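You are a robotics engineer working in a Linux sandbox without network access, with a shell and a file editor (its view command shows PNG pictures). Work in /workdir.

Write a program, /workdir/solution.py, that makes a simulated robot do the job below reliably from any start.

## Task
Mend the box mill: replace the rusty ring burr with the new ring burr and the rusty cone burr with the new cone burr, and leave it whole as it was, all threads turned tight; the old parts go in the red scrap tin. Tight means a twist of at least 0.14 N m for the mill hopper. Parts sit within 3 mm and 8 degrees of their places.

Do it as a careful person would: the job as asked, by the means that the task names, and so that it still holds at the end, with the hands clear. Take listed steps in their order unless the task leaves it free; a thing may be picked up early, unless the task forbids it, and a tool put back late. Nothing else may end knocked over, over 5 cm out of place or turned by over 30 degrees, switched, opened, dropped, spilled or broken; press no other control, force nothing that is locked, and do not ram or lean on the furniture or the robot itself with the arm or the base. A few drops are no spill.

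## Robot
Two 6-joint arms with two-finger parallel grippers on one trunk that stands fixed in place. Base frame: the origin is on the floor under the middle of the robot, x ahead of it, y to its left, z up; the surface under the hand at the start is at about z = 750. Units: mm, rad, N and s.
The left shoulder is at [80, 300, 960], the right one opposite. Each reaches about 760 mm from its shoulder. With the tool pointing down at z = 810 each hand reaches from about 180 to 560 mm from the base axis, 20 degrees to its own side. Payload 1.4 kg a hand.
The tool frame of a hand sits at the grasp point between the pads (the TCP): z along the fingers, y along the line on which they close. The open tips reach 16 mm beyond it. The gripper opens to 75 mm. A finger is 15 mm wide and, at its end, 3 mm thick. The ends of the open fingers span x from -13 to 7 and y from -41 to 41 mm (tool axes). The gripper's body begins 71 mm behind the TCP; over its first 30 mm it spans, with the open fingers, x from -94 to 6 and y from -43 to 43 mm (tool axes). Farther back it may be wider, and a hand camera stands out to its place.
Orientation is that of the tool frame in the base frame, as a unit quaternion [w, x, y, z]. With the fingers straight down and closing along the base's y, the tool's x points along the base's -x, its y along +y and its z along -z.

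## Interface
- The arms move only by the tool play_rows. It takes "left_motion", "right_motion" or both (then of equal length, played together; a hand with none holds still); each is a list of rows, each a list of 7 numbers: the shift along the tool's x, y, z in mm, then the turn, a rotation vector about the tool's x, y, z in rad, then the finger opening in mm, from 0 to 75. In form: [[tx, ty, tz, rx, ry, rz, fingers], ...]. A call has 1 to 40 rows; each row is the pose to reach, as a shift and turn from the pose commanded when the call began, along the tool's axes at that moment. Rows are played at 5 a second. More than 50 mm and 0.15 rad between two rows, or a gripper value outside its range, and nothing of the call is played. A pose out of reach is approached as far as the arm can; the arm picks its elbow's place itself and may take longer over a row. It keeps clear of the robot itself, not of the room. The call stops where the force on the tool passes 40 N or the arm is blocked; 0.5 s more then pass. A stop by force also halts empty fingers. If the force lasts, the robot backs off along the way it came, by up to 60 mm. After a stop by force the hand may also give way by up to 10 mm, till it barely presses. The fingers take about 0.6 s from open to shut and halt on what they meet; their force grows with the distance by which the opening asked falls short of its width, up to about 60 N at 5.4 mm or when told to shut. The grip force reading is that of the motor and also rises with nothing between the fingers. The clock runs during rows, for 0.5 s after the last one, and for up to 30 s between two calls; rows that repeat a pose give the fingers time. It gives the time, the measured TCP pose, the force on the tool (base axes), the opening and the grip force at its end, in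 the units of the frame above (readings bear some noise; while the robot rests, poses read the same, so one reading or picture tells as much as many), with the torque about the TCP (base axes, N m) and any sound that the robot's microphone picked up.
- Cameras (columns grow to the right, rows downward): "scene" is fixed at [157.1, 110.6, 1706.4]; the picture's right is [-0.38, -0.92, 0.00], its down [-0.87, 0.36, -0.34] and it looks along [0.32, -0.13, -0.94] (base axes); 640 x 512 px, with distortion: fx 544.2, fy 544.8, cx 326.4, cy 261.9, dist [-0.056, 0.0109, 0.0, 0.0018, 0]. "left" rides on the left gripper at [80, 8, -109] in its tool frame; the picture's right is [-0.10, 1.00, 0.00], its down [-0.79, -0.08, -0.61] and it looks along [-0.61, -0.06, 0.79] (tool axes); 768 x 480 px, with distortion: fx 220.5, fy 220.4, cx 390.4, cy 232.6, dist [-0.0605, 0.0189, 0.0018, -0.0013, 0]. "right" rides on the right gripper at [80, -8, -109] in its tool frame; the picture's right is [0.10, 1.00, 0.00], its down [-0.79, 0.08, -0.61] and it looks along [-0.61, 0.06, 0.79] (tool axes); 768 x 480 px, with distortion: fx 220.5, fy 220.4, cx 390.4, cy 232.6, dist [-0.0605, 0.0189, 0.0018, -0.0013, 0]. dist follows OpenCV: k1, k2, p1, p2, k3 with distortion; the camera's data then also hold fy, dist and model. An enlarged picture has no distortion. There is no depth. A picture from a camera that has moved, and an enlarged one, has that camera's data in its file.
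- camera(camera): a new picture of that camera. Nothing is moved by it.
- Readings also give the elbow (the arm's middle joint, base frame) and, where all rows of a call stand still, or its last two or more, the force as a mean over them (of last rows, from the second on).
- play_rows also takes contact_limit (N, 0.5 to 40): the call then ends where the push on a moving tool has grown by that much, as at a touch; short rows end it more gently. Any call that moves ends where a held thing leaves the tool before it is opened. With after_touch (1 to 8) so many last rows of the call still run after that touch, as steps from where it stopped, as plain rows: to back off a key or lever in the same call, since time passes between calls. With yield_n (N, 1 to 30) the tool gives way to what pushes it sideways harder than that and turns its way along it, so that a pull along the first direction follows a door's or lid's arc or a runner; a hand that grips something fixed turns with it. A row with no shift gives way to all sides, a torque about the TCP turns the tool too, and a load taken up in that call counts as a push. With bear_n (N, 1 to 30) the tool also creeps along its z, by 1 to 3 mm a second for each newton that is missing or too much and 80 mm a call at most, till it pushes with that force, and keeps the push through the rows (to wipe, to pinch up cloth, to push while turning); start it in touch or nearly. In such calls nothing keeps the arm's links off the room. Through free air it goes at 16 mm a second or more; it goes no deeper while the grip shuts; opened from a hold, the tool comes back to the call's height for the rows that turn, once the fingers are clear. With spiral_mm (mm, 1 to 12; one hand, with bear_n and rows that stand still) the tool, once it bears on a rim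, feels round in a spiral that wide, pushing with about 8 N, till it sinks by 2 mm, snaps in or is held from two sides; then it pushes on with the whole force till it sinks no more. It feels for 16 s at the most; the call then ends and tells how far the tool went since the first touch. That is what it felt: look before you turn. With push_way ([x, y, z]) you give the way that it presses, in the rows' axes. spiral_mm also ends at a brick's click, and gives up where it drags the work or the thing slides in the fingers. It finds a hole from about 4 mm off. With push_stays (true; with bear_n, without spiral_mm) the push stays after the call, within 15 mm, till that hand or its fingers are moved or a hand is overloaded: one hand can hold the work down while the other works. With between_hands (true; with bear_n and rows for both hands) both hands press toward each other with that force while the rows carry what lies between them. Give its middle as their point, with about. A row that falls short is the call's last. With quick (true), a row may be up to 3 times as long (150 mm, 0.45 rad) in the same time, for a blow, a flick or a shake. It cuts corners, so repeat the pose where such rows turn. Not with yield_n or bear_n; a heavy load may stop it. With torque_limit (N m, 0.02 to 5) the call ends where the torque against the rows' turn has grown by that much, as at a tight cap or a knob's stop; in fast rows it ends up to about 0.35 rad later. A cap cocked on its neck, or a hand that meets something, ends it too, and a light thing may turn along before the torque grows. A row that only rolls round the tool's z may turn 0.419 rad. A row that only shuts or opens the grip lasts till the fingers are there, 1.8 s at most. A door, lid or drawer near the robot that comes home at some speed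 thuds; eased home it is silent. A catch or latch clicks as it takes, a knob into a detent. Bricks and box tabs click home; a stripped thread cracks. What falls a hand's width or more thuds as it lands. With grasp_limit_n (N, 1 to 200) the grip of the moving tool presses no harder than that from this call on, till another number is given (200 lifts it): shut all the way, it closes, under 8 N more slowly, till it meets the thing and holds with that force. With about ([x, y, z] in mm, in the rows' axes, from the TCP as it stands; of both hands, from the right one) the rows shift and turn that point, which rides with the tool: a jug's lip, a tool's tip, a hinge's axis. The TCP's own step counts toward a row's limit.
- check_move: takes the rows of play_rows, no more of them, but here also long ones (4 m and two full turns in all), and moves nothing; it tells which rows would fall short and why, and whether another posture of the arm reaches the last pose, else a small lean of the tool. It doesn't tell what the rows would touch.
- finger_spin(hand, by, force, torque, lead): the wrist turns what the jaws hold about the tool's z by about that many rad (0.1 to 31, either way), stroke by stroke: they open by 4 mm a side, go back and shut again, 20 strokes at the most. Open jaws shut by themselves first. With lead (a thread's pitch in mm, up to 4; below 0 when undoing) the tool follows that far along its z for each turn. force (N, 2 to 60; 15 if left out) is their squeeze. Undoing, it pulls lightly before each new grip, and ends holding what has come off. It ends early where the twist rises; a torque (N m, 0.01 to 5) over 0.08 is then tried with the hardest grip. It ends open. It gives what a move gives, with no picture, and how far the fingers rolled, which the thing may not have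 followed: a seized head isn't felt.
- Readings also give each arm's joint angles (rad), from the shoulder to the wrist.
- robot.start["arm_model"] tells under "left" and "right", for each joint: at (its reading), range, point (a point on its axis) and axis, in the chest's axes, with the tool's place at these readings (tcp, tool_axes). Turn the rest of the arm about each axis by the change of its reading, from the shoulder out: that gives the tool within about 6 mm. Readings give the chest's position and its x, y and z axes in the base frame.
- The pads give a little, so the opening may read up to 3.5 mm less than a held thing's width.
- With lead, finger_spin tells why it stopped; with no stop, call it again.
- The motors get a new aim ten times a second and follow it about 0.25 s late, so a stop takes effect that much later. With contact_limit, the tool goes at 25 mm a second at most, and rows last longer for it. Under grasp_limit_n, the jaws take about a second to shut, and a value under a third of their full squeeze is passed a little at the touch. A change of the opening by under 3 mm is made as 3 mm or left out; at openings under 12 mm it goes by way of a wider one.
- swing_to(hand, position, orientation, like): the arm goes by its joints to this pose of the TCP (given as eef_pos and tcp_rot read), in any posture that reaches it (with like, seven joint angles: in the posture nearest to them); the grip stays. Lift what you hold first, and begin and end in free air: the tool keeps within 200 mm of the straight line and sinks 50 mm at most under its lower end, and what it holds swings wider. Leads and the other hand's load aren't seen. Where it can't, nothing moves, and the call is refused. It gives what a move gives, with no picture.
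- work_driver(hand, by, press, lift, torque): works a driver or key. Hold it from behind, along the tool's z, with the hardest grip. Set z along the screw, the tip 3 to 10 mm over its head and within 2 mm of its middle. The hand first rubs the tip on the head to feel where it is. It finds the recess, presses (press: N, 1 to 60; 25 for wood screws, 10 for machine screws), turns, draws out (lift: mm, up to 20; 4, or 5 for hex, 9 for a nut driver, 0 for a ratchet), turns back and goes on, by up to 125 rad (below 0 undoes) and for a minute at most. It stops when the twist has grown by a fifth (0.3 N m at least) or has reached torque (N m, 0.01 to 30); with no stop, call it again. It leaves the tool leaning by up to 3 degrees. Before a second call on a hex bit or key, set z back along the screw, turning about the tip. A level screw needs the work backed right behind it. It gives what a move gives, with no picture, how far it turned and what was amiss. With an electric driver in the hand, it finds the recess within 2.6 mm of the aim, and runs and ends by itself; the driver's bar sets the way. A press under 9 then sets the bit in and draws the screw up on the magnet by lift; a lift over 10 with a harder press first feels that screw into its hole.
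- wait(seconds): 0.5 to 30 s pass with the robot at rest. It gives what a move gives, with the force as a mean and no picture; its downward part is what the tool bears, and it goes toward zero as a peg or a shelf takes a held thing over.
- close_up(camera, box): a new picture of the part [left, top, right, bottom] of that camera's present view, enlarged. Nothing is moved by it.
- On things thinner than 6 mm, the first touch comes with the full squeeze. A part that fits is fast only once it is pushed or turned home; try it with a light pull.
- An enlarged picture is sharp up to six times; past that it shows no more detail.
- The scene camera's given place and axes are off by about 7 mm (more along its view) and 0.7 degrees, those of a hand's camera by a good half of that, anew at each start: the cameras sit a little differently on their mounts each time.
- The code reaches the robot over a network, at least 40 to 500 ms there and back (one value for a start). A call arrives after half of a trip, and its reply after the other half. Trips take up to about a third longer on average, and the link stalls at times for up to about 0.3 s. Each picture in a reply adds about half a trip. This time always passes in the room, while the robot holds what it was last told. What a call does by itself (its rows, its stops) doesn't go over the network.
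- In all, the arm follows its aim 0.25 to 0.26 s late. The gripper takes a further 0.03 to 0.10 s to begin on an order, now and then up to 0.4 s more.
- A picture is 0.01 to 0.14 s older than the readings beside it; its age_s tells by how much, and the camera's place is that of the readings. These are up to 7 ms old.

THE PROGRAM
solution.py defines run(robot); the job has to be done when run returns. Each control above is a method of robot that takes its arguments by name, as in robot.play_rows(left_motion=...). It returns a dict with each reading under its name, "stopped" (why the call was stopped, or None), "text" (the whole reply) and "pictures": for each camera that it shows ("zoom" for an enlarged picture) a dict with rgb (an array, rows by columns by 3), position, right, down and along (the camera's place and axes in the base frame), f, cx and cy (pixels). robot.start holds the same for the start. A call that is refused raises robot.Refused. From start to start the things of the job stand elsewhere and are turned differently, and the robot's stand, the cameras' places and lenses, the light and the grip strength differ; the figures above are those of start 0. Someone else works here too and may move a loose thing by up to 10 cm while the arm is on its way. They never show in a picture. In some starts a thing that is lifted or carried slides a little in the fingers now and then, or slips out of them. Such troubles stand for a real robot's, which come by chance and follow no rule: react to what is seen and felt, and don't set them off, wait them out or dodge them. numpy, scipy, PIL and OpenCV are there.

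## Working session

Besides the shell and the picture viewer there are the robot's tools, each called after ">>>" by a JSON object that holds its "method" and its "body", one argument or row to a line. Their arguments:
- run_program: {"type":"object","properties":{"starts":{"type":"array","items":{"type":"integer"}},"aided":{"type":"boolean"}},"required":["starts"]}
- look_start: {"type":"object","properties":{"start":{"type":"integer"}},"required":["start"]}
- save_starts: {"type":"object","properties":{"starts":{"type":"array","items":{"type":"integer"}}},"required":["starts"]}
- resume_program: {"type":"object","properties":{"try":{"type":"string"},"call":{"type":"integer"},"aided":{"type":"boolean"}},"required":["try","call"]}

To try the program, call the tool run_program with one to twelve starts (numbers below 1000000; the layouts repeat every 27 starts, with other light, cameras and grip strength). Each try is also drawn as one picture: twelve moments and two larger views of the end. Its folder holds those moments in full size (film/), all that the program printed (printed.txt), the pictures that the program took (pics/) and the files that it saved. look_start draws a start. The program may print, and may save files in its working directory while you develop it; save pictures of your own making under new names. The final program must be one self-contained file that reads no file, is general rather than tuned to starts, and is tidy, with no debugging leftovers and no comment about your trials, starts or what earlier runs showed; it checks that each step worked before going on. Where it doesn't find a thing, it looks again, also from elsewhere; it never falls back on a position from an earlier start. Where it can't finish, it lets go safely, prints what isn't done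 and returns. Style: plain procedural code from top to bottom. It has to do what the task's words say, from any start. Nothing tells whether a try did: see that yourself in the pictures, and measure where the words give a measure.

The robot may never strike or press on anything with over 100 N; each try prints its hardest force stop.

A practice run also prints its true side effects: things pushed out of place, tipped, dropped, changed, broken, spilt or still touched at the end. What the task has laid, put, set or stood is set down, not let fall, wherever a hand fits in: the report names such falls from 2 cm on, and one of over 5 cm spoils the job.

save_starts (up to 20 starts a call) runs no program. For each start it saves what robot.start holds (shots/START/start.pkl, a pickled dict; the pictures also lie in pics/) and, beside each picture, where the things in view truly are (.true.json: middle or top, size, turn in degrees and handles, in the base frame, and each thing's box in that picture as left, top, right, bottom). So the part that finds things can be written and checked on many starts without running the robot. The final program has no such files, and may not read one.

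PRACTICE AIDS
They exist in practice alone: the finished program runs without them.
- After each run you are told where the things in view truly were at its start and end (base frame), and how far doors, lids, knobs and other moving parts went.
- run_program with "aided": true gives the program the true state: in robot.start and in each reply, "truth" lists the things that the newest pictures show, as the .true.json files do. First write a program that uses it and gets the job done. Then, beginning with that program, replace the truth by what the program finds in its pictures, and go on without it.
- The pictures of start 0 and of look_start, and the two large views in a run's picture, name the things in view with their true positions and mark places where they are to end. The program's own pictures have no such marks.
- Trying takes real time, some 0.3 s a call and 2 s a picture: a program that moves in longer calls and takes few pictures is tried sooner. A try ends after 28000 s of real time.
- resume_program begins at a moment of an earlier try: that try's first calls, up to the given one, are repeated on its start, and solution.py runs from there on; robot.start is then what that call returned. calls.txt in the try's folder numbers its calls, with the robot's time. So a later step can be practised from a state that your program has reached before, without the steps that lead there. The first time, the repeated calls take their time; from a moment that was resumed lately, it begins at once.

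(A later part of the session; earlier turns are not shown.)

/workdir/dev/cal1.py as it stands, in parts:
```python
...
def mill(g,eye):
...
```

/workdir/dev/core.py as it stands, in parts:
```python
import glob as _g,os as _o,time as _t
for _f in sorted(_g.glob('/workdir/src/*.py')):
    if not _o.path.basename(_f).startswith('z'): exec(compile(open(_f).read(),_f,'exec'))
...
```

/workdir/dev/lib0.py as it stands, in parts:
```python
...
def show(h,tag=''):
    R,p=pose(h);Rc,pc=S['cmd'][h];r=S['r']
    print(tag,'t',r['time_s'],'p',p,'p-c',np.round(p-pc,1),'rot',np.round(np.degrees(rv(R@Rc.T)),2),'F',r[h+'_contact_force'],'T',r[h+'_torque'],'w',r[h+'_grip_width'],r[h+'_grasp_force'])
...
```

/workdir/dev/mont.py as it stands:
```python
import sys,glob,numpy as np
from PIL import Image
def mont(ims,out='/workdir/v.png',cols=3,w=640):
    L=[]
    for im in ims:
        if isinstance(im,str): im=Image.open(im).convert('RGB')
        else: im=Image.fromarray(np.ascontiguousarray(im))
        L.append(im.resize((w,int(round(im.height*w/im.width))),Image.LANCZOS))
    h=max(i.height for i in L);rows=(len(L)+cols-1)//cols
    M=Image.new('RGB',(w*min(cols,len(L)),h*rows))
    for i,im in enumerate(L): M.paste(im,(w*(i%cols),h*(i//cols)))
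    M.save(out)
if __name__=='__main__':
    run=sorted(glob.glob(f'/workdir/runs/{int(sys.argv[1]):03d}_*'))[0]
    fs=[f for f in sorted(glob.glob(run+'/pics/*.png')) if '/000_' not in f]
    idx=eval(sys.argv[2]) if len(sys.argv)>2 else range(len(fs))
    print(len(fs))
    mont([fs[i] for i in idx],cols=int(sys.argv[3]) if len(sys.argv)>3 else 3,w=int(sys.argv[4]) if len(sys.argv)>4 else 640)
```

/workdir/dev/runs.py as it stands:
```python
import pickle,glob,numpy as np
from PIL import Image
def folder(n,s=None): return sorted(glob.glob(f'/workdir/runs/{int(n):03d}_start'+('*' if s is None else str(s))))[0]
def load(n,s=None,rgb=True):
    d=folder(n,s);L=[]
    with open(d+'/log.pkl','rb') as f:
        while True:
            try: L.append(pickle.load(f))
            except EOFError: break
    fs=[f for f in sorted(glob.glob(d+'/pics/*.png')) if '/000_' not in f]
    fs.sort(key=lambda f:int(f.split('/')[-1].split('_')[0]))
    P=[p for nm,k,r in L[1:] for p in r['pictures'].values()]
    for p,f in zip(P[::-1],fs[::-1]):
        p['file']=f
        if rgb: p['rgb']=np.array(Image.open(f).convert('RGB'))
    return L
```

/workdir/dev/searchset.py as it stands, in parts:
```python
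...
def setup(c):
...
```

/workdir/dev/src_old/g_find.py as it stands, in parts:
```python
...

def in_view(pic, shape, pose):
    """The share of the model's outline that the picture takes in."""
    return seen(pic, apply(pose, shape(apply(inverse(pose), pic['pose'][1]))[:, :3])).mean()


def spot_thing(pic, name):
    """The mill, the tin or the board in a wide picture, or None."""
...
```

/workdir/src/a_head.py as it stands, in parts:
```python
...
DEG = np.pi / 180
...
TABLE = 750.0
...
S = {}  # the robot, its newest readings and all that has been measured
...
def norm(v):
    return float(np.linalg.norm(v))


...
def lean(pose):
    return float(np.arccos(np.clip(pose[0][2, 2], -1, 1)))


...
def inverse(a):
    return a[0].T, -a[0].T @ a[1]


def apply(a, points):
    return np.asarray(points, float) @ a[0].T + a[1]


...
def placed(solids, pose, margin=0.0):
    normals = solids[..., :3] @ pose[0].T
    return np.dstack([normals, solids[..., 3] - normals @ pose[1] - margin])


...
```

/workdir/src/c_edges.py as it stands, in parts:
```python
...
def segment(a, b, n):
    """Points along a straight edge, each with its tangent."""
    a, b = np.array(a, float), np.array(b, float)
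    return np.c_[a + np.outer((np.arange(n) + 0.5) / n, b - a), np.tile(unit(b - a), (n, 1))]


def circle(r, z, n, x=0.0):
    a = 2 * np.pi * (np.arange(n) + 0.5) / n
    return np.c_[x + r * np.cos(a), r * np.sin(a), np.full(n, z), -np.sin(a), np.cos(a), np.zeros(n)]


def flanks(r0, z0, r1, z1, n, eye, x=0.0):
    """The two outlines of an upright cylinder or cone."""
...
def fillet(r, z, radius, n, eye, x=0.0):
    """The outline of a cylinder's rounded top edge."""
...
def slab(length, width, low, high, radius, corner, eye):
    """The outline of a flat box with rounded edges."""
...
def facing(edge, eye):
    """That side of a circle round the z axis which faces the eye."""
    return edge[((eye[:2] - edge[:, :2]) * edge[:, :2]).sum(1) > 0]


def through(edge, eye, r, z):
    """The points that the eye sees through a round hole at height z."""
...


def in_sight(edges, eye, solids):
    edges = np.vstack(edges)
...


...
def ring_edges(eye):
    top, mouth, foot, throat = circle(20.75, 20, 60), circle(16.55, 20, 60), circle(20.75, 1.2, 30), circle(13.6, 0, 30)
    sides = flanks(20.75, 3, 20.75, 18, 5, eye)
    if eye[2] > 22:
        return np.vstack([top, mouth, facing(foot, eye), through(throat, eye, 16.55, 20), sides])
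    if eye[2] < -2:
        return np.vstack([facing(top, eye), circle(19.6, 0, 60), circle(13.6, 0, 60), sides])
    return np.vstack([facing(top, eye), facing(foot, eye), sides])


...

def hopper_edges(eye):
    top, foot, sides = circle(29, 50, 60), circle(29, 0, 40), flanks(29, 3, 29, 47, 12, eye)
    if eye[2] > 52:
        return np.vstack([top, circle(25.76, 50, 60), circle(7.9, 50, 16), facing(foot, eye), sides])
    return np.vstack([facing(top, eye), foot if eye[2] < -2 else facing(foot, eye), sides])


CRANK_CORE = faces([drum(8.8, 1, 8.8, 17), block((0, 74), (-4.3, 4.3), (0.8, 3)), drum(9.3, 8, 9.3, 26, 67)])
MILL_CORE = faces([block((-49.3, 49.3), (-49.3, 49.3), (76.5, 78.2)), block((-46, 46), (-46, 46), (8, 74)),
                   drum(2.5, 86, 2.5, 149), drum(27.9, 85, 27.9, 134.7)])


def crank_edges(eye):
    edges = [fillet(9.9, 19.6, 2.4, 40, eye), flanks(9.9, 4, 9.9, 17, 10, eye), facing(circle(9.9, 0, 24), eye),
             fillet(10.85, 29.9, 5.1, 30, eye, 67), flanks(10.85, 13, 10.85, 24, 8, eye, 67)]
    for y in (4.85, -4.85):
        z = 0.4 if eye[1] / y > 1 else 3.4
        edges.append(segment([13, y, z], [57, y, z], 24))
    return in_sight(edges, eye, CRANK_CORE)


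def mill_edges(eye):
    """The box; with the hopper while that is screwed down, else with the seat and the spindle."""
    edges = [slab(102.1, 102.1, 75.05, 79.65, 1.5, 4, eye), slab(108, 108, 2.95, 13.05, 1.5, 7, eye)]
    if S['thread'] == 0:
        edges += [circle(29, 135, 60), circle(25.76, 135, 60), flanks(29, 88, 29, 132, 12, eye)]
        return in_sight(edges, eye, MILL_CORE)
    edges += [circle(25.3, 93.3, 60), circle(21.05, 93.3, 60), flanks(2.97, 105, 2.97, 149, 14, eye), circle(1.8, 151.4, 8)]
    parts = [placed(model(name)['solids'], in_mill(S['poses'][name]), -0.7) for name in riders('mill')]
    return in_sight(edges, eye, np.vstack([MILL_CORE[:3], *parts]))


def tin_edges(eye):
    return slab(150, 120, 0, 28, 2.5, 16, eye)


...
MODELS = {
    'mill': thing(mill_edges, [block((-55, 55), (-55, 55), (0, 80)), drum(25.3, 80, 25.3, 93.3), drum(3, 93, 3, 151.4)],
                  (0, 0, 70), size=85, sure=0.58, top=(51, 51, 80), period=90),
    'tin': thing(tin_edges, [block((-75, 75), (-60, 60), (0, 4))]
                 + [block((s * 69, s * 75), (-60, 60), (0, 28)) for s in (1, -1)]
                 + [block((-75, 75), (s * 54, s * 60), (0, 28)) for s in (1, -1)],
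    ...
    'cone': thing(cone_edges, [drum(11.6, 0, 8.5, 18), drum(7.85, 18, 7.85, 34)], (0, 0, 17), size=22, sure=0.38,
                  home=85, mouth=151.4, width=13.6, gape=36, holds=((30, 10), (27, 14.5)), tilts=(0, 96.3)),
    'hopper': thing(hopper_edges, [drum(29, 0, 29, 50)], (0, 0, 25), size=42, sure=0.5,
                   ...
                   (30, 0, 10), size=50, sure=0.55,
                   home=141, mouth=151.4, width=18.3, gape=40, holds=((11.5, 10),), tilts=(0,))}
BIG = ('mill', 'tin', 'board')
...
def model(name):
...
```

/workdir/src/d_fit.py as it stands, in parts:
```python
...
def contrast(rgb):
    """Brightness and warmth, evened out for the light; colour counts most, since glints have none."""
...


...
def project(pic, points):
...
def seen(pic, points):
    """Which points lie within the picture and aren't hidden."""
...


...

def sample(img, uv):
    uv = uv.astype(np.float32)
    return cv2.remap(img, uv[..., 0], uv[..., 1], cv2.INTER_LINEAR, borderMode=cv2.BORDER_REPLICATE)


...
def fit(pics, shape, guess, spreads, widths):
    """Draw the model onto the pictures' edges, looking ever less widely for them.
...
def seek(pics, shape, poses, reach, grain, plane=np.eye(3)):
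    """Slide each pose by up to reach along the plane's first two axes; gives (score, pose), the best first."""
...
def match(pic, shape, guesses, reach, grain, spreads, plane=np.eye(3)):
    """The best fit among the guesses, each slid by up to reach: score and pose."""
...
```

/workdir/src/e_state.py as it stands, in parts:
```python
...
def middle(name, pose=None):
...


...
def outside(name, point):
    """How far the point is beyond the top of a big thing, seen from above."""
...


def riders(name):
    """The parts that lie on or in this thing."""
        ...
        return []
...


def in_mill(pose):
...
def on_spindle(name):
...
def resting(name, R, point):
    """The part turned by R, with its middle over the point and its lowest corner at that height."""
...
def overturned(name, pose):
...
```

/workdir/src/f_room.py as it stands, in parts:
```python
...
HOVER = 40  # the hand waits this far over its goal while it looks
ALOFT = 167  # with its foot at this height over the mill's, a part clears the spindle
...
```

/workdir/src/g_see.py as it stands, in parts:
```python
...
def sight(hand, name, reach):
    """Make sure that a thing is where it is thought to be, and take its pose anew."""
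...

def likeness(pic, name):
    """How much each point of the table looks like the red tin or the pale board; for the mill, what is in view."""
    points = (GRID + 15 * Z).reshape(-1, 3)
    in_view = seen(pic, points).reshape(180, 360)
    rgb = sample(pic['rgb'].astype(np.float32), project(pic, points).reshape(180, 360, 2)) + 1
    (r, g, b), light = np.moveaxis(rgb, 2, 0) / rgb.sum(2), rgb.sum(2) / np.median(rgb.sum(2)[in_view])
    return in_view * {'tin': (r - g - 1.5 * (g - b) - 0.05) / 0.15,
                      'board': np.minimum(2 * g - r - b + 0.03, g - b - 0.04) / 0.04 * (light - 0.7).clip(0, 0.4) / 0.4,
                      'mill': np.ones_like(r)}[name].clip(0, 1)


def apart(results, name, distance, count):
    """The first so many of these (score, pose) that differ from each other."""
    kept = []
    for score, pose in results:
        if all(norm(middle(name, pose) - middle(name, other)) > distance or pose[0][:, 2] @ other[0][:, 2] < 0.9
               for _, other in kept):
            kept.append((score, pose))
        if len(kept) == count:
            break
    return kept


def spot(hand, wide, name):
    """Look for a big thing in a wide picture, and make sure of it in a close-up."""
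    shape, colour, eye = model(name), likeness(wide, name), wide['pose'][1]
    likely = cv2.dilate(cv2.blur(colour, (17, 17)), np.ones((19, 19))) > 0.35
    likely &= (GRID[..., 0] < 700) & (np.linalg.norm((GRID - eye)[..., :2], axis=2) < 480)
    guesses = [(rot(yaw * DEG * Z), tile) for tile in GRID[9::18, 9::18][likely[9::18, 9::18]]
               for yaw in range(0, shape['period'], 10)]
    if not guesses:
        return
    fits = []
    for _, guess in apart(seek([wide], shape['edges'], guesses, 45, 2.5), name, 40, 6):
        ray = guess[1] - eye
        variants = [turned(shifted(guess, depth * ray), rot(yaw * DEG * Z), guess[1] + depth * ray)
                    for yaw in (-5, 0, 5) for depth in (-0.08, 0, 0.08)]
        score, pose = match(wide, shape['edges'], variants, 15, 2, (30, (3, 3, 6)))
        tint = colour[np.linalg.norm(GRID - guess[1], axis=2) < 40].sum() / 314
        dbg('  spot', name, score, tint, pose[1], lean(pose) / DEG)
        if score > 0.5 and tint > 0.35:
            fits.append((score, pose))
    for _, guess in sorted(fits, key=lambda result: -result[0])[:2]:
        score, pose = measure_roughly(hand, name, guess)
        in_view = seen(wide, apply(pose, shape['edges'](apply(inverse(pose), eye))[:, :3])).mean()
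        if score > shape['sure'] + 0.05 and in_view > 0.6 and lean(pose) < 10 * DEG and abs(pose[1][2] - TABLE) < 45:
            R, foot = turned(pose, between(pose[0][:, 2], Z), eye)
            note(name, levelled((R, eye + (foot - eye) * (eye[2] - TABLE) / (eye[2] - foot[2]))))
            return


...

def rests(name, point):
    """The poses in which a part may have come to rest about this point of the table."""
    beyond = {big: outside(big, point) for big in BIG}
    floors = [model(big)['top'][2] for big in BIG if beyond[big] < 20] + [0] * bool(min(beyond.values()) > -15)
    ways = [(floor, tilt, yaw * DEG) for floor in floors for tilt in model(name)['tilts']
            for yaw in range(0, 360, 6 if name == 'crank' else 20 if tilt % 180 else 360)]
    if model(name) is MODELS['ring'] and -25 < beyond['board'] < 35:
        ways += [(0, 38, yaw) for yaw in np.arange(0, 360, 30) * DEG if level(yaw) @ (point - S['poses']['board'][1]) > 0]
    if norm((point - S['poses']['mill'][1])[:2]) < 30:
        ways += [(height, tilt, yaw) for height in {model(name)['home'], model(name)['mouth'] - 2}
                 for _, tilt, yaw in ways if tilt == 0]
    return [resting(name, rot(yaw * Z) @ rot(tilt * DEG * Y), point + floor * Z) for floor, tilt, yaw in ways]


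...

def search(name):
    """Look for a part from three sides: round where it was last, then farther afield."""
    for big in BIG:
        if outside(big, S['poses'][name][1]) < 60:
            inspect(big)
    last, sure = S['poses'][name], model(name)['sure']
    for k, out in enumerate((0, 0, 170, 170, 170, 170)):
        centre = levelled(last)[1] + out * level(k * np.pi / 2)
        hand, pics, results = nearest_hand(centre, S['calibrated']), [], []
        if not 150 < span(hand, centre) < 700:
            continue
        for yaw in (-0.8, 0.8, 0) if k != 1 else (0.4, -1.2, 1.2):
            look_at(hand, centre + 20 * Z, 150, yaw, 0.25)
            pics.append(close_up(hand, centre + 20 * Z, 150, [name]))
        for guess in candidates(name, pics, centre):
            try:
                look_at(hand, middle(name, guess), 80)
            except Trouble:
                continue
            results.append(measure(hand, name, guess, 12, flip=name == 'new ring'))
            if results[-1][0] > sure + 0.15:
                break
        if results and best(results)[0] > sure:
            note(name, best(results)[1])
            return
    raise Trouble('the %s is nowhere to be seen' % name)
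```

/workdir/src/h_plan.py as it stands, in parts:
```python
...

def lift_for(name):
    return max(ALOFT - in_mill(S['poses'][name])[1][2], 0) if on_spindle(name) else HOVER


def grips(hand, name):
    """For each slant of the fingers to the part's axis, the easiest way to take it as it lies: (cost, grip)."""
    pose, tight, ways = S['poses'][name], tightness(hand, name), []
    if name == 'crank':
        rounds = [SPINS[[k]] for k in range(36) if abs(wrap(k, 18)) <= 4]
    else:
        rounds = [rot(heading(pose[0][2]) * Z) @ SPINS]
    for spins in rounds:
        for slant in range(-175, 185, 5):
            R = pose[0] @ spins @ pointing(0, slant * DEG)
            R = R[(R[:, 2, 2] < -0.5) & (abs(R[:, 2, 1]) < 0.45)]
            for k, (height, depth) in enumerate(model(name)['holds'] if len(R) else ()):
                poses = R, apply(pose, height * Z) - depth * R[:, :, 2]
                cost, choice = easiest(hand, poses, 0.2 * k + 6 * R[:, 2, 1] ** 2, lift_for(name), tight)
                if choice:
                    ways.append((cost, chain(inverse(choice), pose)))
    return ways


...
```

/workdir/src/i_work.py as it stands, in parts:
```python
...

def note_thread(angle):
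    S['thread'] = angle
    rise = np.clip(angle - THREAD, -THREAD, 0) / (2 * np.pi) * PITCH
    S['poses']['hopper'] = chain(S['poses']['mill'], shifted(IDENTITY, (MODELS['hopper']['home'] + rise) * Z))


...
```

```bash
cd /workdir; cat > dev/refit.py <<'E'
import sys,glob,pickle,os
sys.path.insert(0,'/workdir/dev')
import core;from core import *
from runs import load
from PIL import Image
_L={}
def case(n,s,k):
    f=glob.glob(f'/workdir/runs/{n:03d}_start{s}/fits/{k:03d}_*.pkl')[0]
    pic,guess,found,score,st,tr=pickle.load(open(f,'rb'))
    if (n,s) not in _L: _L[n,s]=load(n,s,rgb=False)
    L=_L[n,s]
    p=next(p for i in range(min(k,len(L)-1),0,-1) for p in L[i][2]['pictures'].values() if abs(p['f']-pic['f'])<1e-6 and abs(p['cx']-pic['cx'])<1e-6)
    pic['rgb']=np.array(Image.open(p['file']).convert('RGB'));pic['img']=contrast(pic['rgb'])
    S.clear();S.update(st);S['robot']=None
    return pic,guess,found,score,tr
E
python3 - <<'E'
import sys;sys.path.insert(0,'/workdir/dev')
from refit import *
from mont import mont
def profile(pic,pose,z,rs):
    # mean radial gradient strength of circles at height z
    out=[]
    for r in rs:
        e=circle(r,z,72);p=apply(pose,e[:,:3]);q=apply(pose,circle(r+0.15,z,72)[:,:3]);m=apply(pose,circle(r-0.15,z,72)[:,:3])
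        out.append(np.median(np.linalg.norm(sample(pic['img'],project(pic,q)[None])-sample(pic['img'],project(pic,m)[None]),axis=2)))
    out=np.array(out);pk=[(round(rs[i],2),round(out[i],1)) for i in range(1,len(rs)-1) if out[i]>out[i-1] and out[i]>=out[i+1] and out[i]>2]
    return pk
# ring underside
for k in (84,86):
    pic,g,f,sc,tr=case(26,42,k);print(sc,f[1],lean(f)/DEG,profile(pic,f,0,np.arange(11,23,0.05)))
# hopper upright
ims=[]
for n,s,k in((26,31,298),(26,50,265)):
    pic,g,f,sc,tr=case(n,s,k);sc,f=match(pic,hopper_edges,[overturned('hopper',f)],4,.7,((4,4,2),(4,4,1e-3)));print(sc,f[1],profile(pic,f,50,np.arange(2,31,0.05)))
for n,s,k in((26,31,329),(26,50,295)):
    pic,g,f,sc,tr=case(n,s,k);f=overturned('hopper',f);print(profile(pic,f,0,np.arange(20,31,0.05)))
    for z in (38,40,42,44): 
        sh=lambda eye:np.vstack([circle(29,0,60),circle(25.76,0,60),circle(7.9,z,60),circle(3.4,z,40)])
        print(z,fit([pic],sh,f,(3,4),(2,2,1.4,1,.7,.4,.3,.3))[0],profile(pic,fit([pic],sh,f,(3,4),(2,2,1.4,1,.7,.4,.3,.3))[1],z,np.arange(2,10,0.05)))
E
```

```text
0.4765964243141821 [ 438.06 -284.01  771.28] 177.73625723399672 [(np.float64(12.2), np.float32(2.9)), (np.float64(12.3), np.float32(2.9)), (np.float64(12.45), np.float32(3.2)), (np.float64(12.6), np.float32(3.4)), (np.float64(12.8), np.float32(3.4)), (np.float64(13.1), np.float32(3.5)), (np.float64(14.2), np.float32(31.9)), (np.float64(14.7), np.float32(5.5)), (np.float64(19.6), np.float32(19.1)), (np.float64(20.4), np.float32(5.9)), (np.float64(21.0), np.float32(2.7))]
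0.4630676586910053 [ 437.8  -284.3   770.71] 178.0370656609795 [(np.float64(12.2), np.float32(2.7)), (np.float64(12.5), np.float32(3.1)), (np.float64(12.7), np.float32(3.3)), (np.float64(12.8), np.float32(3.3)), (np.float64(13.25), np.float32(3.8)), (np.float64(14.1), np.float32(27.9)), (np.float64(14.2), np.float32(28.7)), (np.float64(14.55), np.float32(6.0)), (np.float64(14.7), np.float32(5.6)), (np.float64(19.65), np.float32(18.4)), (np.float64(20.05), np.float32(7.3)), (np.float64(20.35), np.float32(6.0)), (np.float64(20.45), np.float32(5.7)), (np.float64(21.1), np.float32(2.4))]
0.8102656734771899 [ 531.03 -221.96  748.54] [(np.float64(2.25), np.float32(4.1)), (np.float64(2.35), np.float32(3.9)), (np.float64(2.85), np.float32(2.4)), (np.float64(3.6), np.float32(48.1)), (np.float64(4.65), np.float32(4.1)), (np.float64(6.7), np.float32(3.7)), (np.float64(6.9), np.float32(3.7)), (np.float64(7.9), np.float32(36.1)), (np.float64(9.0), np.float32(4.8)), (np.float64(9.2), np.float32(4.4)), (np.float64(9.3), np.float32(4.5)), (np.float64(9.45), np.float32(4.3)), (np.float64(10.0), np.float32(3.7)), (np.float64(10.6), np.float32(2.6)), (np.float64(10.7), np.float32(2.6)), (np.float64(22.45), np.float32(2.0)), (np.float64(23.25), np.float32(3.6)), (np.float64(23.4), np.float32(3.7)), (np.float64(23.75), np.float32(4.2)), (np.float64(24.0), np.float32(4.5)), (np.float64(24.1), np.float32(4.4)), (np.float64(24.65), np.float32(4.9)), (np.float64(24.85), np.float32(4.6)), (np.float64(25.15), np.float32(3.3)), (np.float64(25.85), np.float32(42.9)), (np.float64(26.75), np.float32(4.8)), (np.float64(27.15), np.float32(4.2)), (np.float64(27.35), np.float32(3.7)), (np.float64(27.65), np.float32(3.3)), (np.float64(28.1), np.float32(3.0)), (np.float64(28.95), np.float32(14.5)), (np.float64(30.1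), np.float32(2.5))]
0.9268785660578907 [492.76  59.56 750.81] [(np.float64(2.15), np.float32(8.9)), (np.float64(2.3), np.float32(9.1)), (np.float64(3.55), np.float32(50.3)), (np.float64(4.45), np.float32(7.2)), (np.float64(7.0), np.float32(9.2)), (np.float64(8.0), np.float32(48.0)), (np.float64(8.8), np.float32(7.3)), (np.float64(9.05), np.float32(8.2)), (np.float64(9.3), np.float32(8.0)), (np.float64(9.6), np.float32(7.7)), (np.float64(9.8), np.float32(6.9)), (np.float64(10.1), np.float32(5.3)), (np.float64(10.65), np.float32(3.6)), (np.float64(10.95), np.float32(2.7)), (np.float64(11.3), np.float32(2.5)), (np.float64(11.55), np.float32(2.9)), (np.float64(11.8), np.float32(2.5)), (np.float64(11.9), np.float32(2.4)), (np.float64(12.2), np.float32(2.2)), (np.float64(12.3), np.float32(2.2)), (np.float64(12.85), np.float32(2.3)), (np.float64(13.05), np.float32(2.1)), (np.float64(13.3), np.float32(2.0)), (np.float64(13.65), np.float32(2.4)), (np.float64(14.05), np.float32(2.1)), (np.float64(14.3), np.float32(2.4)), (np.float64(14.55), np.float32(2.3)), (np.float64(14.65), np.float32(2.2)), (np.float64(15.1), np.float32(2.2)), (np.float64(15.25), np.float32(2.3)), (np.float64(15.45), np.float32(2.0)), (np.float64(15.8), np.float32(2.1)), (np.float64(16.5), np.float32(2.1)), (np.float64(16.6), np.float32(2.1)), (np.float64(16.9), np.float32(2.1)), (np.float64(17.05), np.float32(2.1)), (np.float64(17.55), np.float32(2.3)), (np.float64(18.15), np.float32(2.0)), (np.float64(18.5), np.float32(2.2)), (np.float64(18.7), np.float32(2.4)), (np.float64(19.1), np.float32(2.1)), (np.float64(19.2), np.float32(2.2)), (np.float64(19.3), np.float32(2.1)), (np.float64(19.45), np.float32(2.0)), (np.float64(20.05), np.float32(2.1)), (np.float64(20.35), np.float32(2.5)), (np.float64(20.55), np.float32(2.2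)), (np.float64(21.55), np.float32(2.5)), (np.float64(21.75), np.float32(2.5)), (np.float64(22.05), np.float32(2.2)), (np.float64(22.25), np.float32(2.2)), (np.float64(22.45), np.float32(2.2)), (np.float64(22.55), np.float32(2.1)), (np.float64(22.85), np.float32(3.0)), (np.float64(22.95), np.float32(3.0)), (np.float64(23.15), np.float32(3.9)), (np.float64(23.7), np.float32(5.9)), (np.float64(23.9), np.float32(5.9)), (np.float64(24.1), np.float32(6.4)), (np.float64(24.4), np.float32(6.5)), (np.float64(25.8), np.float32(34.8)), (np.float64(26.65), np.float32(5.9)), (np.float64(26.75), np.float32(5.8)), (np.float64(28.45), np.float32(5.4)), (np.float64(29.0), np.float32(26.2)), (np.float64(29.75), np.float32(3.4)), (np.float64(30.2), np.float32(5.5)), (np.float64(30.5), np.float32(5.0)), (np.float64(30.6), np.float32(5.0)), (np.float64(30.75), np.float32(4.5))]
[(np.float64(20.35), np.float32(2.0)), (np.float64(24.2), np.float32(3.7)), (np.float64(24.65), np.float32(5.7)), (np.float64(24.95), np.float32(5.6)), (np.float64(25.85), np.float32(46.0)), (np.float64(26.55), np.float32(7.5)), (np.float64(27.5), np.float32(2.0)), (np.float64(28.95), np.float32(45.2))]
38 0.8588802297420303 [(np.float64(2.4), np.float32(2.3)), (np.float64(3.55), np.float32(55.9)), (np.float64(4.5), np.float32(2.8)), (np.float64(6.7), np.float32(4.1)), (np.float64(7.7), np.float32(58.2))]
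40 0.9026109321678751 [(np.float64(2.4), np.float32(2.2)), (np.float64(2.5), np.float32(2.2)), (np.float64(3.6), np.float32(54.3)), (np.float64(4.6), np.float32(2.8)), (np.float64(6.75), np.float32(4.1)), (np.float64(7.75), np.float32(57.4))]
42 0.9238989046876819 [(np.float64(2.45), np.float32(2.3)), (np.float64(3.6), np.float32(54.6)), (np.float64(4.6), np.float32(2.7)), (np.float64(6.8), np.float32(4.0)), (np.float64(7.85), np.float32(57.2))]
44 0.9128757334259919 [(np.float64(2.45), np.float32(2.3)), (np.float64(3.65), np.float32(54.2)), (np.float64(4.65), np.float32(2.7)), (np.float64(6.85), np.float32(4.0)), (np.float64(7.9), np.float32(56.7))]
[(np.float64(20.15), np.float32(2.3)), (np.float64(20.35), np.float32(2.4)), (np.float64(20.55), np.float32(2.2)), (np.float64(20.7), np.float32(2.2)), (np.float64(20.95), np.float32(2.3)), (np.float64(21.3), np.float32(2.5)), (np.float64(21.5), np.float32(2.5)), (np.float64(21.65), np.float32(2.3)), (np.float64(21.8), np.float32(2.2)), (np.float64(21.95), np.float32(2.4)), (np.float64(22.2), np.float32(2.3)), (np.float64(22.55), np.float32(2.5)), (np.float64(22.9), np.float32(2.3)), (np.float64(23.05), np.float32(2.4)), (np.float64(23.25), np.float32(2.2)), (np.float64(23.5), np.float32(3.0)), (np.float64(23.75), np.float32(3.4)), (np.float64(24.1), np.float32(4.8)), (np.float64(24.55), np.float32(6.5)), (np.float64(24.65), np.float32(6.3)), (np.float64(24.85), np.float32(6.5)), (np.float64(25.85), np.float32(45.0)), (np.float64(26.75), np.float32(6.6)), (np.float64(26.95), np.float32(5.6)), (np.float64(29.0), np.float32(32.7))]
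38 0.9013099511940895 [(np.float64(2.05), np.float32(3.6)), (np.float64(3.5), np.float32(48.8)), (np.float64(4.55), np.float32(3.6)), (np.float64(4.7), np.float32(3.4)), (np.float64(6.45), np.float32(3.2)), (np.float64(6.65), np.float32(3.5)), (np.float64(7.7), np.float32(51.0)), (np.float64(8.85), np.float32(2.4)), (np.float64(8.95), np.float32(2.4)), (np.float64(9.05), np.float32(2.4)), (np.float64(9.15), np.float32(2.2)), (np.float64(9.3), np.float32(2.0)), (np.float64(9.4), np.float32(2.1)), (np.float64(9.5), np.float32(2.2))]
40 0.9443238288399075 [(np.float64(2.05), np.float32(3.6)), (np.float64(3.5), np.float32(48.4)), (np.float64(4.6), np.float32(3.5)), (np.float64(6.7), np.float32(3.4)), (np.float64(7.8), np.float32(50.8)), (np.float64(9.05), np.float32(2.5)), (np.float64(9.45), np.float32(2.0)), (np.float64(9.6), np.float32(2.3))]
42 0.9504400898107072 [(np.float64(2.1), np.float32(3.5)), (np.float64(3.55), np.float32(47.6)), (np.float64(4.7), np.float32(3.5)), (np.float64(4.85), np.float32(3.3)), (np.float64(6.8), np.float32(3.4)), (np.float64(7.9), np.float32(50.0)), (np.float64(9.05), np.float32(2.3)), (np.float64(9.15), np.float32(2.4)), (np.float64(9.3), np.float32(2.3)), (np.float64(9.55), np.float32(2.0)), (np.float64(9.75), np.float32(2.2))]
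44 0.9429982257421304 [(np.float64(2.1), np.float32(3.5)), (np.float64(3.55), np.float32(47.2)), (np.float64(4.75), np.float32(3.5)), (np.float64(6.65), np.float32(3.2)), (np.float64(6.85), np.float32(3.4)), (np.float64(8.0), np.float32(49.4)), (np.float64(9.25), np.float32(2.3)), (np.float64(9.4), np.float32(2.3)), (np.float64(9.85), np.float32(2.2))]
```

```bash
cd /workdir; python3 dev/show.py 26 45 | grep -v '\] over' | grep -B3 -A3 -i 'trouble' | cut -c1-200;  python3 dev/show.py 26 49 | grep -v '\] over' | grep -B4 -A3 -i 'trouble' | cut -c1-200; python3 dev/show.py 26 45 | grep -E 'circled|TRIAL|left |pressed'| grep -v PLAN | cut -c1-170;python3 dev/show.py 26 49 | grep -E 'circled|TRIAL|left |pressed' | grep -v PLAN| cut -c1-170
```

```text
[270] left new cone in mill [-1.2 0.1 86.7] lean 1.1 | mill y-117 | true [404, 236, 852] y-69 t0 F [-0.7, 0.9, -0.8] w 36.0
[270] ===== screw the hopper on tight 434.0
[270] PLAN hopper left -> mill 0.8 slant 5 | from [381. 380. 790.] tilt 6 | to [392. 245. 879.] tilt 5 lean 0
Trouble: the hopper slipped from the fingers
[286] candidates hopper [ 1.59 383.3 379.66 774.22 0.83] [ 1.55 383.16 379.64 774.47 179.14] [ 0.66 379.66 380.81 779.15 90.22] [ 0.64 379.93 377.91 778.97 90.11]
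[288] PLAN hopper left -> mill 0.81 slant 5 | from [381. 378. 790.] tilt 6 | to [392. 245. 879.] tilt 5 lean 0
[297] PLAN hopper left -> mill 0.62 slant 5 | from [380. 379. 828.] tilt 5 | to [392. 245. 878.] tilt 5 lean 0
[71] down new ring middle [343.7 166.5 773.3] lean 16 | true [342, 161, 765] y-64 t17 F [-1, -1.8, 2.3] w 40.4
 [72] play_rows> head pan, tilt: [0.168, 0.93]
 [73] play_rows> head pan, tilt: [0.168, 0.93]
[74] measure new ring 0.39 moved [12.8 14.1 5.3 0.9 -1.5 -0. ]
Trouble: the new ring is not where it was
 [75] play_rows> head pan, tilt: [0.168, 0.93]
 [76] play_rows> head pan, tilt: [0.168, 0.93]
 [77] play_rows> head pan, tilt: [0.168, 0.93]
--
[224] ===== fit the new ring burr 422.5
[224] PLAN new ring left -> mill 1.4 slant 15 | from [341. 160. 777.] tilt 16 | to [495. 252. 862.] tilt 15 lean 0
 [225] play_rows> head pan, tilt: [0.168, 0.93]
[226] measure new ring 0.06 moved [25.9 6. -0.5 0. 1.5 -0. ]
Trouble: the new ring is not where it was
 [227] play_rows> head pan, tilt: [0.168, 0.93]
 [228] play_rows> head pan, tilt: [0.168, 0.93]
 [230] play_rows> head pan, tilt: [0.168, 0.93]
[221] left new ring in mill [-0.2 1. 84.9] lean 0.2 | mill y-117 | true [403, 237, 845] y-119 t0 F [1.6, -0.5, -2.1] w 62.5
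[242] circled new cone in mill [ 2. 0.1 151.7] lean 0.8 | mill y-117 | true [406, 235, 919] y-69 t1 F [-0.6, 0.5, 3.1] w 14.0
[254] circled new cone in mill [ 0.8 -0.2 151.3] lean 0.5 | mill y-117 | true [405, 235, 919] y-69 t1 F [-1.8, 0, 3.3] w 14.0
[270] left new cone in mill [-1.2 0.1 86.7] lean 1.1 | mill y-117 | true [404, 236, 852] y-69 t0 F [-0.7, 0.9, -0.8] w 36.0
[314] left hopper in mill [ 0.2 0.3 88.9] lean 0.4 | mill y-117 | true [403, 236, 864] y-90 t0 F [1.5, 0.3, -1.1] w 75.0
[361] left -0.12
[382] circled crank in mill [ -0.1 0.3 143.5] lean 0.5 | mill y-117 | true [387, 206, 909] y-117 t1 F [-0.1, 0.2, -0.8] w 18.4
[384] pressed crank in mill [ 0.9 -0. 136.9] lean 2.1 | mill y-117 | true [388, 206, 906] y-117 t0 F [-3.2, 1.4, 24.9] w 18.4
[390] left crank in mill [ 0. 0.2 140.6] lean 0.3 | mill y-117 | true [388, 206, 906] y-117 t0 F [-5.3, 2, -3] w 40.4
[257] circled new ring in mill [ 0. 0.4 86.1] lean 0.5 | mill y-114 | true [495, 256, 846] y1 t0 F [-5.8, 0.8, -1] w 40.0
[261] left new ring in mill [ 0.2 1. 85. ] lean 0.2 | mill y-114 | true [495, 256, 845] y1 t0 F [-0.5, 0, -2.3] w 62.0
[291] left new cone in mill [-1.1 -0.1 86. ] lean 0.3 | mill y-114 | true [495, 254, 852] y-130 t0 F [-6.4, 0.7, -2.6] w 35.9
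[315] left hopper in mill [ 0.4 0. 88.6] lean 0.4 | mill y-114 | true [495, 255, 864] y-71 t0 F [-0.9, 0, -1.3] w 75.0
[361] left -1.06
[384] circled crank in mill [ -0.2 -1.1 143.9] lean 0.3 | mill y-115 | true [480, 225, 909] y-116 t1 F [-0.8, -0.2, -1.6] w 18.5
[387] pressed crank in mill [ 0.6 -0.4 137.2] lean 3.5 | mill y-115 | true [480, 225, 906] y-116 t0 F [-3.4, -0.5, 23.1] w 18.5
[393] left crank in mill [ -0.2 -0.4 141.1] lean 0.4 | mill y-115 | true [480, 225, 906] y-116 t0 F [-3.4, -0.1, -2.2] w 40.5
```

```bash
cd /workdir; python3 - <<'E'
import sys;sys.path.insert(0,'dev')
from runs import load
for s,a,b,h in((35,164,170,'right'),(42,66,74,'right'),(45,273,281,'left')):
    L=load(26,s,rgb=False);print('##',s)
    for i in range(a,b):
        nm,k,r=L[i]
        if 'time_s' in r and nm!='close_up':
            rows=k.get(h+'_motion',[])
            t=[x for x in r.get('truth',[]) if x['name'] in('mill hopper' if s!=42 else 'new ring burr',)]
            print(i,nm,len(rows),r['time_s'],r[h+'_eef_pos'],r[h+'_grip_width'],r[h+'_grasp_force'],r.get('heard'),(r['stopped'] or '')[:200],t and (t[0]['centre'],t[0]['tilt']))
E
```

```text
## 35
164 play_rows 4 304.5 [476.5, -45.2, 890.6] 74.5 0.0 None  ([480.0, -54.0, 864.0], 0)
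165 play_rows 1 305.4 [476.5, -45.5, 886.9] 74.5 0.1 None  ([480.0, -54.0, 864.0], 0)
166 play_rows 2 306.6 [476.5, -45.3, 887.0] 57.0 50.8 None  ([479.0, -53.0, 864.0], 0)
167 play_rows 4 308.1 [475.9, -45.4, 897.4] 57.0 50.4 None  ([478.0, -54.0, 874.0], 1)
168 play_rows 9 311.0 [476.1, -45.7, 966.8] 0.0 35.7 None stopped in row 9 (right hand): the held thing left the tool; the commanded pose is now the measured one ([474.0, -56.0, 878.0], 25)
169 play_rows 2 312.3 [475.6, -45.7, 967.0] 22.0 0.1 None  ([474.0, -56.0, 878.0], 25)
## 42
66 play_rows 5 131.6 [489.9, -228.1, 786.9] 62.1 0.2 None  ([497.0, -218.0, 771.0], 40)
67 play_rows 1 132.5 [490.0, -227.7, 786.1] 62.1 0.1 None  ([497.0, -218.0, 771.0], 40)
68 play_rows 2 133.8 [489.1, -227.7, 786.2] 39.8 58.2 None  ([497.0, -219.0, 771.0], 40)
69 play_rows 5 135.5 [483.2, -228.1, 817.7] 39.8 58.0 None  ([490.0, -219.0, 801.0], 39)
70 play_rows 1 136.4 [488.6, -228.1, 825.0] 39.8 57.5 None  ([496.0, -219.0, 809.0], 39)
72 play_rows 15 139.1 [474.9, -172.1, 852.6] 0.0 44.1 None stopped in row 4 (right hand): the held thing left the tool; the commanded pose is now the measured one ([440.0, -275.0, 760.0], 180)
73 play_rows 2 140.4 [475.0, -172.5, 852.5] 21.9 0.0 None  ([440.0, -275.0, 760.0], 180)
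## 45
273 play_rows 5 440.7 [395.1, 373.4, 790.3] 75.0 0.0 None  ([394.0, 371.0, 775.0], 0)
274 play_rows 1 441.5 [394.8, 372.8, 790.0] 75.0 0.0 None  ([394.0, 371.0, 775.0], 0)
275 play_rows 1 442.3 [397.7, 372.5, 791.7] 75.0 0.1 None  ([394.0, 371.0, 775.0], 0)
276 play_rows 1 443.1 [395.4, 373.0, 789.5] 75.0 0.1 None  ([394.0, 371.0, 775.0], 0)
277 play_rows 2 444.3 [394.9, 372.4, 789.9] 56.0 54.7 None  ([395.0, 371.0, 775.0], 0)
278 play_rows 5 446.7 [395.2, 371.6, 830.0] 0.0 40.6 None stopped in row 5 (left hand): the held thing left the tool; the commanded pose is now the measured one ([393.0, 371.0, 775.0], 0)
279 play_rows 2 447.9 [395.1, 371.8, 830.1] 22.0 0.1 None  ([393.0, 371.0, 775.0], 0)
280 play_rows 4 449.3 [393.7, 371.4, 867.1] 22.0 0.1 None  ([393.0, 371.0, 775.0], 0)
```

```bash
cd /workdir; cp -r src src_026; python3 - <<'E'
def sub(p,a,b,new):
    s=open(p).read();i=s.index(a);j=s.index(b,i) if b else len(s)
    open(p,'w').write(s[:i]+new+s[j:])
def rep(p,a,new):
    s=open(p).read();assert s.count(a)==1,(a,s.count(a));open(p,'w').write(s.replace(a,new))
C='src/c_edges.py'
rep(C,"circle(19.6, 0, 60), circle(13.6, 0, 60), sides","circle(19.6, 0, 60), circle(14.2, 0, 60), sides")
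sub(C,'def hopper_edges','CRANK_CORE','''def hopper_edges(eye):
    top, foot, sides = circle(29, 50, 60), circle(29, 0, 40), flanks(29, 3, 29, 47, 12, eye)
    if eye[2] > 52:
        return np.vstack([top, circle(25.8, 50, 60), circle(7.9, 50, 30), circle(3.6, 50, 16), facing(foot, eye), sides])
    if eye[2] < -2:
        hub = through(np.vstack([circle(7.9, 42, 30), circle(3.6, 42, 16)]), eye, 25.8, 0)
        return np.vstack([facing(top, eye), circle(29, 0, 60), circle(25.8, 0, 60), hub, sides])
    return np.vstack([facing(top, eye), facing(foot, eye), sides])


''')
sub(C,'def crank_edges','def tin_edges','''def crank_edges(eye):
    foot = circle(9.9, 0, 24)
    edges = [fillet(9.9, 19.6, 2.4, 40, eye), flanks(9.9, 4, 9.9, 17, 10, eye), foot if eye[2] < 0 else facing(foot, eye),
             fillet(10.85, 29.9, 5.1, 30, eye, 67), flanks(10.85, 13, 10.85, 24, 8, eye, 67)]
    for y in (4.85, -4.85):
        z = 0.4 if (eye[1] / y > 1) == (eye[2] > 2) else 3.4
        edges.append(segment([13, y, z], [57, y, z], 24))
    return in_sight(edges, eye, CRANK_CORE)


def mill_edges(eye):
    """The box; with the hopper while that is screwed down, else with the seat and spindle unless a lost part may hide them."""
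    edges = [slab(102.1, 102.1, 75.05, 79.65, 1.5, 4, eye), slab(108, 108, 2.95, 13.05, 1.5, 7, eye)]
    if S['thread'] == 0:
        edges += [circle(29, 135, 60), circle(25.76, 135, 60), flanks(29, 88, 29, 132, 12, eye)]
        return in_sight(edges, eye, MILL_CORE)
    if S['unsure'] <= set(BIG):
        edges += [circle(25.3, 93.3, 60), circle(21.05, 93.3, 60), flanks(2.97, 105, 2.97, 149, 14, eye), circle(1.8, 151.4, 8)]
    parts = [placed(model(name)['solids'], in_mill(S['poses'][name]), -0.7) for name in riders('mill')]
    return in_sight(edges, eye, np.vstack([MILL_CORE[:3], *parts]))


''')
rep(C,"holds=((30, 10), (27, 14.5)), tilts=(0, 96.3))","holds=((30, 10), (27, 14.5)), tilts=(0, 96.3, 180))")
rep(C,"holds=((11.5, 10),), tilts=(0,))","holds=((11.5, 10), (15.5, 10)), tilts=(0, 90))")
D='src/d_fit.py'
rep(D,'def sample(img, uv):','''def in_view(pic, shape, pose):
    """The share of a model's edges that this picture is able to show."""
    return seen(pic, apply(pose, shape(apply(inverse(pose), pic['pose'][1]))[:, :3])).mean()


def sample(img, uv):''')
G='src/g_see.py'
rep(G,"""        in_view = seen(wide, apply(pose, shape['edges'](apply(inverse(pose), eye))[:, :3])).mean()
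        if score > shape['sure'] + 0.05 and in_view > 0.6 and lean(pose) < 10 * DEG and abs(pose[1][2] - TABLE) < 45:
""","""        standing = lean(pose) < 10 * DEG and abs(pose[1][2] - TABLE) < 45
        if score > shape['sure'] + 0.05 and standing and in_view(wide, shape['edges'], pose) > 0.6:
""")
s=open(G).read();i=s.index('def likeness');j=s.index('def apart');open(G,'w').write(s[:i]+s[i:j].replace('in_view','shown')+s[j:])
sub(G,'def rests','def search','''def attitudes(name, tilts, step):
    """The part tilted by each of these angles, in all directions that look different; the crank tilts sideways."""
    axis, differs = (X, lambda tilt: True) if name == 'crank' else (Y, lambda tilt: tilt % 180)
    return [rot(yaw * DEG * Z) @ rot(tilt * DEG * axis) for tilt in tilts for yaw in range(0, 360, step if differs(tilt) else 360)]


def rests(name, point):
    """The poses in which a part may have come to rest about this point: flat, leaning on an edge, or caught on the mill."""
    shape, beyond = model(name), {big: outside(big, point) for big in BIG}
    flat = attitudes(name, (0, 90, -90), 9) if name == 'crank' else attitudes(name, shape['tilts'], 20)
    floors = [model(big)['top'][2] for big in BIG if beyond[big] < 20] + [0] * bool(min(beyond.values()) > -15)
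    ways = [(floor, R) for floor in floors for R in flat]
    for big in BIG:
        if shape is MODELS['ring'] and -25 < beyond[big] < 35:
            ways += [(0, R) for R in attitudes(name, (38, 142), 30) if R[2, 2] * R[:2, 2] @ (point - S['poses'][big][1])[:2] > 0]
    if beyond['mill'] < 5 and name == 'crank':
        ways += [(floor, R) for floor in (135, 143, 150) for R in flat]
    elif beyond['mill'] < 5:
        ways += [(floor, R) for floor in range(85, 115, 7) for R in flat + attitudes(name, (15, 30, 45), 30)]
    return [resting(name, R, point + floor * Z) for floor, R in ways]


def candidates(name, pics, centre):
    """Where these pictures most likely show the part, within a hand's length of the centre: (score, pose), the best first."""
    edges, grain = model(name)['edges'], model(name)['size'] / 21
    tiles = [centre + [x, y, 0] for x in range(-160, 161, 40) for y in range(-160, 161, 40) if np.hypot(x, y) < 170]
    others = [middle(other) for other in S['poses'] if other not in BIG and other not in S['unsure']]
    slid = [(score, pose) for score, pose in seek(pics, edges, [pose for tile in tiles for pose in rests(name, tile)], 24, grain)
            if on_spindle(pose) or all(norm(middle(name, pose) - point) > 20 for point in others)]
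    results = []
    for _, guess in apart(slid, name, 8, 30):
        _, pose = fit(pics, edges, guess, (3, 8), grain * np.array([1.7, 1.7, 1.2, 1.2, 0.8, 0.8]))
        shown = [in_view(pic, edges, pose) for pic in pics]
        scores = [fit([pic], edges, pose, (1, 1), (0.8, 0.5, 0.3, 0.3))[0] for pic in pics]
        results.append((np.dot(scores, shown) / max(sum(shown), 2), pose, _))
    return sorted(results, key=lambda result: -result[0])


''')
E
grep -n "on_spindle\|on_mill_axis" src/*.py
```

```text
src/e_state.py:28:def on_spindle(name):
src/g_see.py:249:            if on_spindle(pose) or all(norm(middle(name, pose) - point) > 20 for point in others)]
src/h_plan.py:45:    return max(ALOFT - in_mill(S['poses'][name])[1][2], 0) if on_spindle(name) else HOVER
src/i_work.py:43:        sight(hand, 'mill' if on_spindle(name) else name, 26)
src/i_work.py:54:    if name == 'hopper' and on_spindle(name):
```

```bash
cd /workdir; cat > dev/ed.py <<'E'
def sub(p,a,b,new):
    p='/workdir/src/'+p;s=open(p).read();i=s.index(a);j=s.index(b,i) if b else len(s)
    open(p,'w').write(s[:i]+new+s[j:])
def rep(p,a,new):
    p='/workdir/src/'+p;s=open(p).read();assert s.count(a)==1,(a,s.count(a));open(p,'w').write(s.replace(a,new))
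A,B,C,D,E_,F,G,H,I,J='a_head.py b_arm.py c_edges.py d_fit.py e_state.py f_room.py g_see.py h_plan.py i_work.py j_run.py'.split()
E
python3 - <<'E'
import sys;sys.path.insert(0,'dev')
from ed import *
sub(E_,'def on_spindle','def note','''def on_spindle(pose):
    foot = in_mill(pose)[1]
    return norm(foot[:2]) < 30 and 80 < foot[2] < 155


''')
sub(H,'def lift_for','def grips','''def lift_for(name):
    pose = S['poses'][name]
    return max(TABLE + ALOFT - apply(pose, model(name)['corners'])[:, 2].min(), 0) if on_spindle(pose) else HOVER


''')
rep(I,"""        sight(hand, 'mill' if on_spindle(name) else name, 26)
""","""        if on_spindle(S['poses'][name]):
            sight(hand, 'mill', 26)
        if norm(in_mill(S['poses'][name])[1][:2]) > 2:
            sight(hand, name, 26)
""")
rep(I,"name == 'hopper' and on_spindle(name):","name == 'hopper' and on_spindle(S['poses'][name]):")
E
cat > dev/evalsearch.py <<'E'
import sys,time;sys.path.insert(0,'/workdir/dev')
from searchset import *
C=pickle.load(open('/workdir/dev/searchset.pkl','rb'))
def one(c):
    pics,centre=setup(c);S['unsure'].add(c['name']);t=time.process_time()
    R=candidates(c['name'],pics,centre);t=time.process_time()-t
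    tc=np.array(c['truth']['centre']);f=lambda r:'%.2f/%.2f %s t%.0f'%(r[0],r[2] if len(r)>2 else 0,middle(c['name'],r[1]).round(),lean(r[1])/DEG)
    near=lambda r:norm((middle(c['name'],r[1])-tc))<25
    good=[r for r in R if near(r) and abs(lean(r[1])/DEG-c['truth']['tilt'])<15];flip=[r for r in R if near(r) and not any(r is g for g in good)];bad=[r for r in R if not near(r)]
    return ' | '.join([c['tag']+' '+c['name']+' t%d %.0fs'%(c['truth']['tilt'],t)]+[f(g[0]) if g else '-' for g in(good,flip,bad)])
if __name__=='__main__':
    from multiprocessing import Pool
    for l in Pool(2).imap(one,[c for c in C if any(a in c['tag']+' '+c['name'] for a in sys.argv[1:] or [''])]): print(l,flush=True)
E
OMP_NUM_THREADS=1 python3 dev/evalsearch.py
```

```text
24/0/49 new ring t0 10s | 0.78/0.74 [ 475. -140.  776.] t0 | 0.46/0.47 [ 475. -140.  779.] t172 | 0.34/0.25 [552. -62. 776.] t86
24/0/74 new cone t0 9s | 0.63/0.61 [ 469. -215.  783.] t2 | 0.19/0.19 [ 469. -215.  782.] t176 | 0.45/0.51 [ 517. -255.  758.] t100
24/0/86 new cone t0 9s | 0.66/0.63 [ 463. -244.  784.] t1 | - | 0.48/0.51 [ 451. -227.  757.] t103
24/2/48 new ring t34 11s | 0.85/0.85 [ 474. -145.  770.] t33 | 0.40/0.48 [ 473. -146.  771.] t142 | 0.34/0.31 [ 496. -103.  764.] t97
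24/2/76 new cone t0 8s | 0.76/0.66 [548. -66. 782.] t1 | 0.27/0.26 [546. -66. 783.] t177 | 0.44/0.43 [555. -52. 766.] t2
24/6/49 new ring t0 11s | 0.89/0.85 [ 432. -157.  777.] t1 | 0.42/0.44 [ 440. -152.  772.] t38 | 0.33/0.36 [521. -10. 768.] t91
24/6/76 new cone t97 7s | 0.67/0.63 [ 551. -107.  760.] t98 | - | 0.48/0.41 [ 532. -123.  776.] t117
26/31/36 new ring t41 8s | 0.70/0.67 [ 207. -477.  772.] t41 | 0.50/0.49 [ 207. -478.  773.] t144 | 0.52/0.57 [ 155. -377.  788.] t89
26/31/65 new cone t0 6s | 0.39/0.81 [ 108. -485.  783.] t2 | - | 0.59/0.58 [ 219. -439.  760.] t101
26/31/296 hopper t0 14s | 0.86/0.82 [ 533. -220.  773.] t0 | 0.86/0.82 [ 533. -220.  773.] t180 | 0.35/0.42 [ 578. -214.  780.] t94
26/35/48 new ring t90 10s | 0.76/0.71 [ 368. -406.  770.] t90 | 0.34/0.33 [ 368. -406.  772.] t136 | 0.36/0.31 [ 359. -397.  787.] t90
26/35/92 new cone t0 7s | 0.75/0.71 [ 267. -429.  785.] t1 | 0.28/0.22 [ 269. -428.  781.] t175 | 0.51/0.49 [ 382. -348.  762.] t98
26/35/177 hopper t25 16s | 0.79/0.68 [460. -56. 877.] t25 | 0.32/0.45 [470. -61. 878.] t43 | 0.32/0.38 [485. 109. 781.] t87
26/35/189 hopper t25 15s | 0.81/0.79 [459. -55. 877.] t25 | 0.27/0.45 [461. -70. 880.] t47 | 0.26/0.39 [442. -69. 892.] t37
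26/35/201 hopper t25 11s | 0.33/0.84 [459. -55. 877.] t25 | 0.21/0.46 [460. -52. 873.] t87 | 0.49/0.47 [154. -79. 777.] t90
26/42/61 new ring t40 9s | 0.90/0.79 [ 499. -227.  771.] t39 | 0.41/0.46 [ 498. -227.  772.] t137 | 0.45/0.45 [ 566. -208.  773.] t50
26/42/82 new ring t180 9s | 0.78/0.72 [ 442. -282.  762.] t179 | 0.39/0.42 [ 446. -291.  768.] t101 | 0.51/0.44 [ 565. -110.  770.] t45
26/45/43 new ring t0 10s | 0.85/0.81 [ 514. -145.  777.] t1 | 0.45/0.43 [ 523. -144.  766.] t171 | 0.40/0.39 [ 527. -125.  772.] t85
26/45/69 new cone t97 7s | 0.69/0.60 [ 423. -105.  760.] t97 | 0.30/0.30 [ 431. -107.  767.] t2 | 0.41/0.35 [466. -87. 768.] t114
26/45/286 hopper t0 17s | 0.90/0.88 [383. 380. 774.] t1 | 0.80/0.79 [383. 380. 774.] t179 | 0.39/0.47 [362. 254. 778.] t96
26/49/56 new ring t90 10s | 0.67/0.63 [ 442. -341.  770.] t90 | 0.30/0.32 [ 441. -341.  772.] t147 | 0.47/0.36 [ 469. -292.  770.] t53
26/49/83 new ring t0 12s | 0.76/0.68 [344. 158. 759.] t1 | 0.50/0.49 [344. 158. 763.] t171 | 0.57/0.51 [474.  15. 775.] t146
26/49/94 new cone t0 7s | 0.72/0.60 [ 456. -266.  783.] t3 | 0.28/0.26 [ 460. -260.  767.] t164 | 0.50/0.45 [ 478. -301.  759.] t99
26/49/233 new ring t0 13s | 0.70/0.68 [405. 148. 757.] t1 | 0.55/0.53 [403. 149. 761.] t172 | 0.49/0.44 [476.  16. 774.] t144
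26/50/49 new ring t0 11s | 0.86/0.79 [ 499. -127.  776.] t1 | 0.39/0.42 [ 498. -127.  779.] t172 | 0.42/0.25 [607. -35. 770.] t42
26/50/75 new cone t97 9s | 0.64/0.65 [ 588. -220.  761.] t97 | - | 0.47/0.35 [499. -20. 760.] t96
26/50/263 hopper t0 10s | 0.81/0.79 [490.  57. 776.] t1 | 0.81/0.76 [490.  57. 776.] t179 | 0.36/0.43 [534.  56. 779.] t93
```

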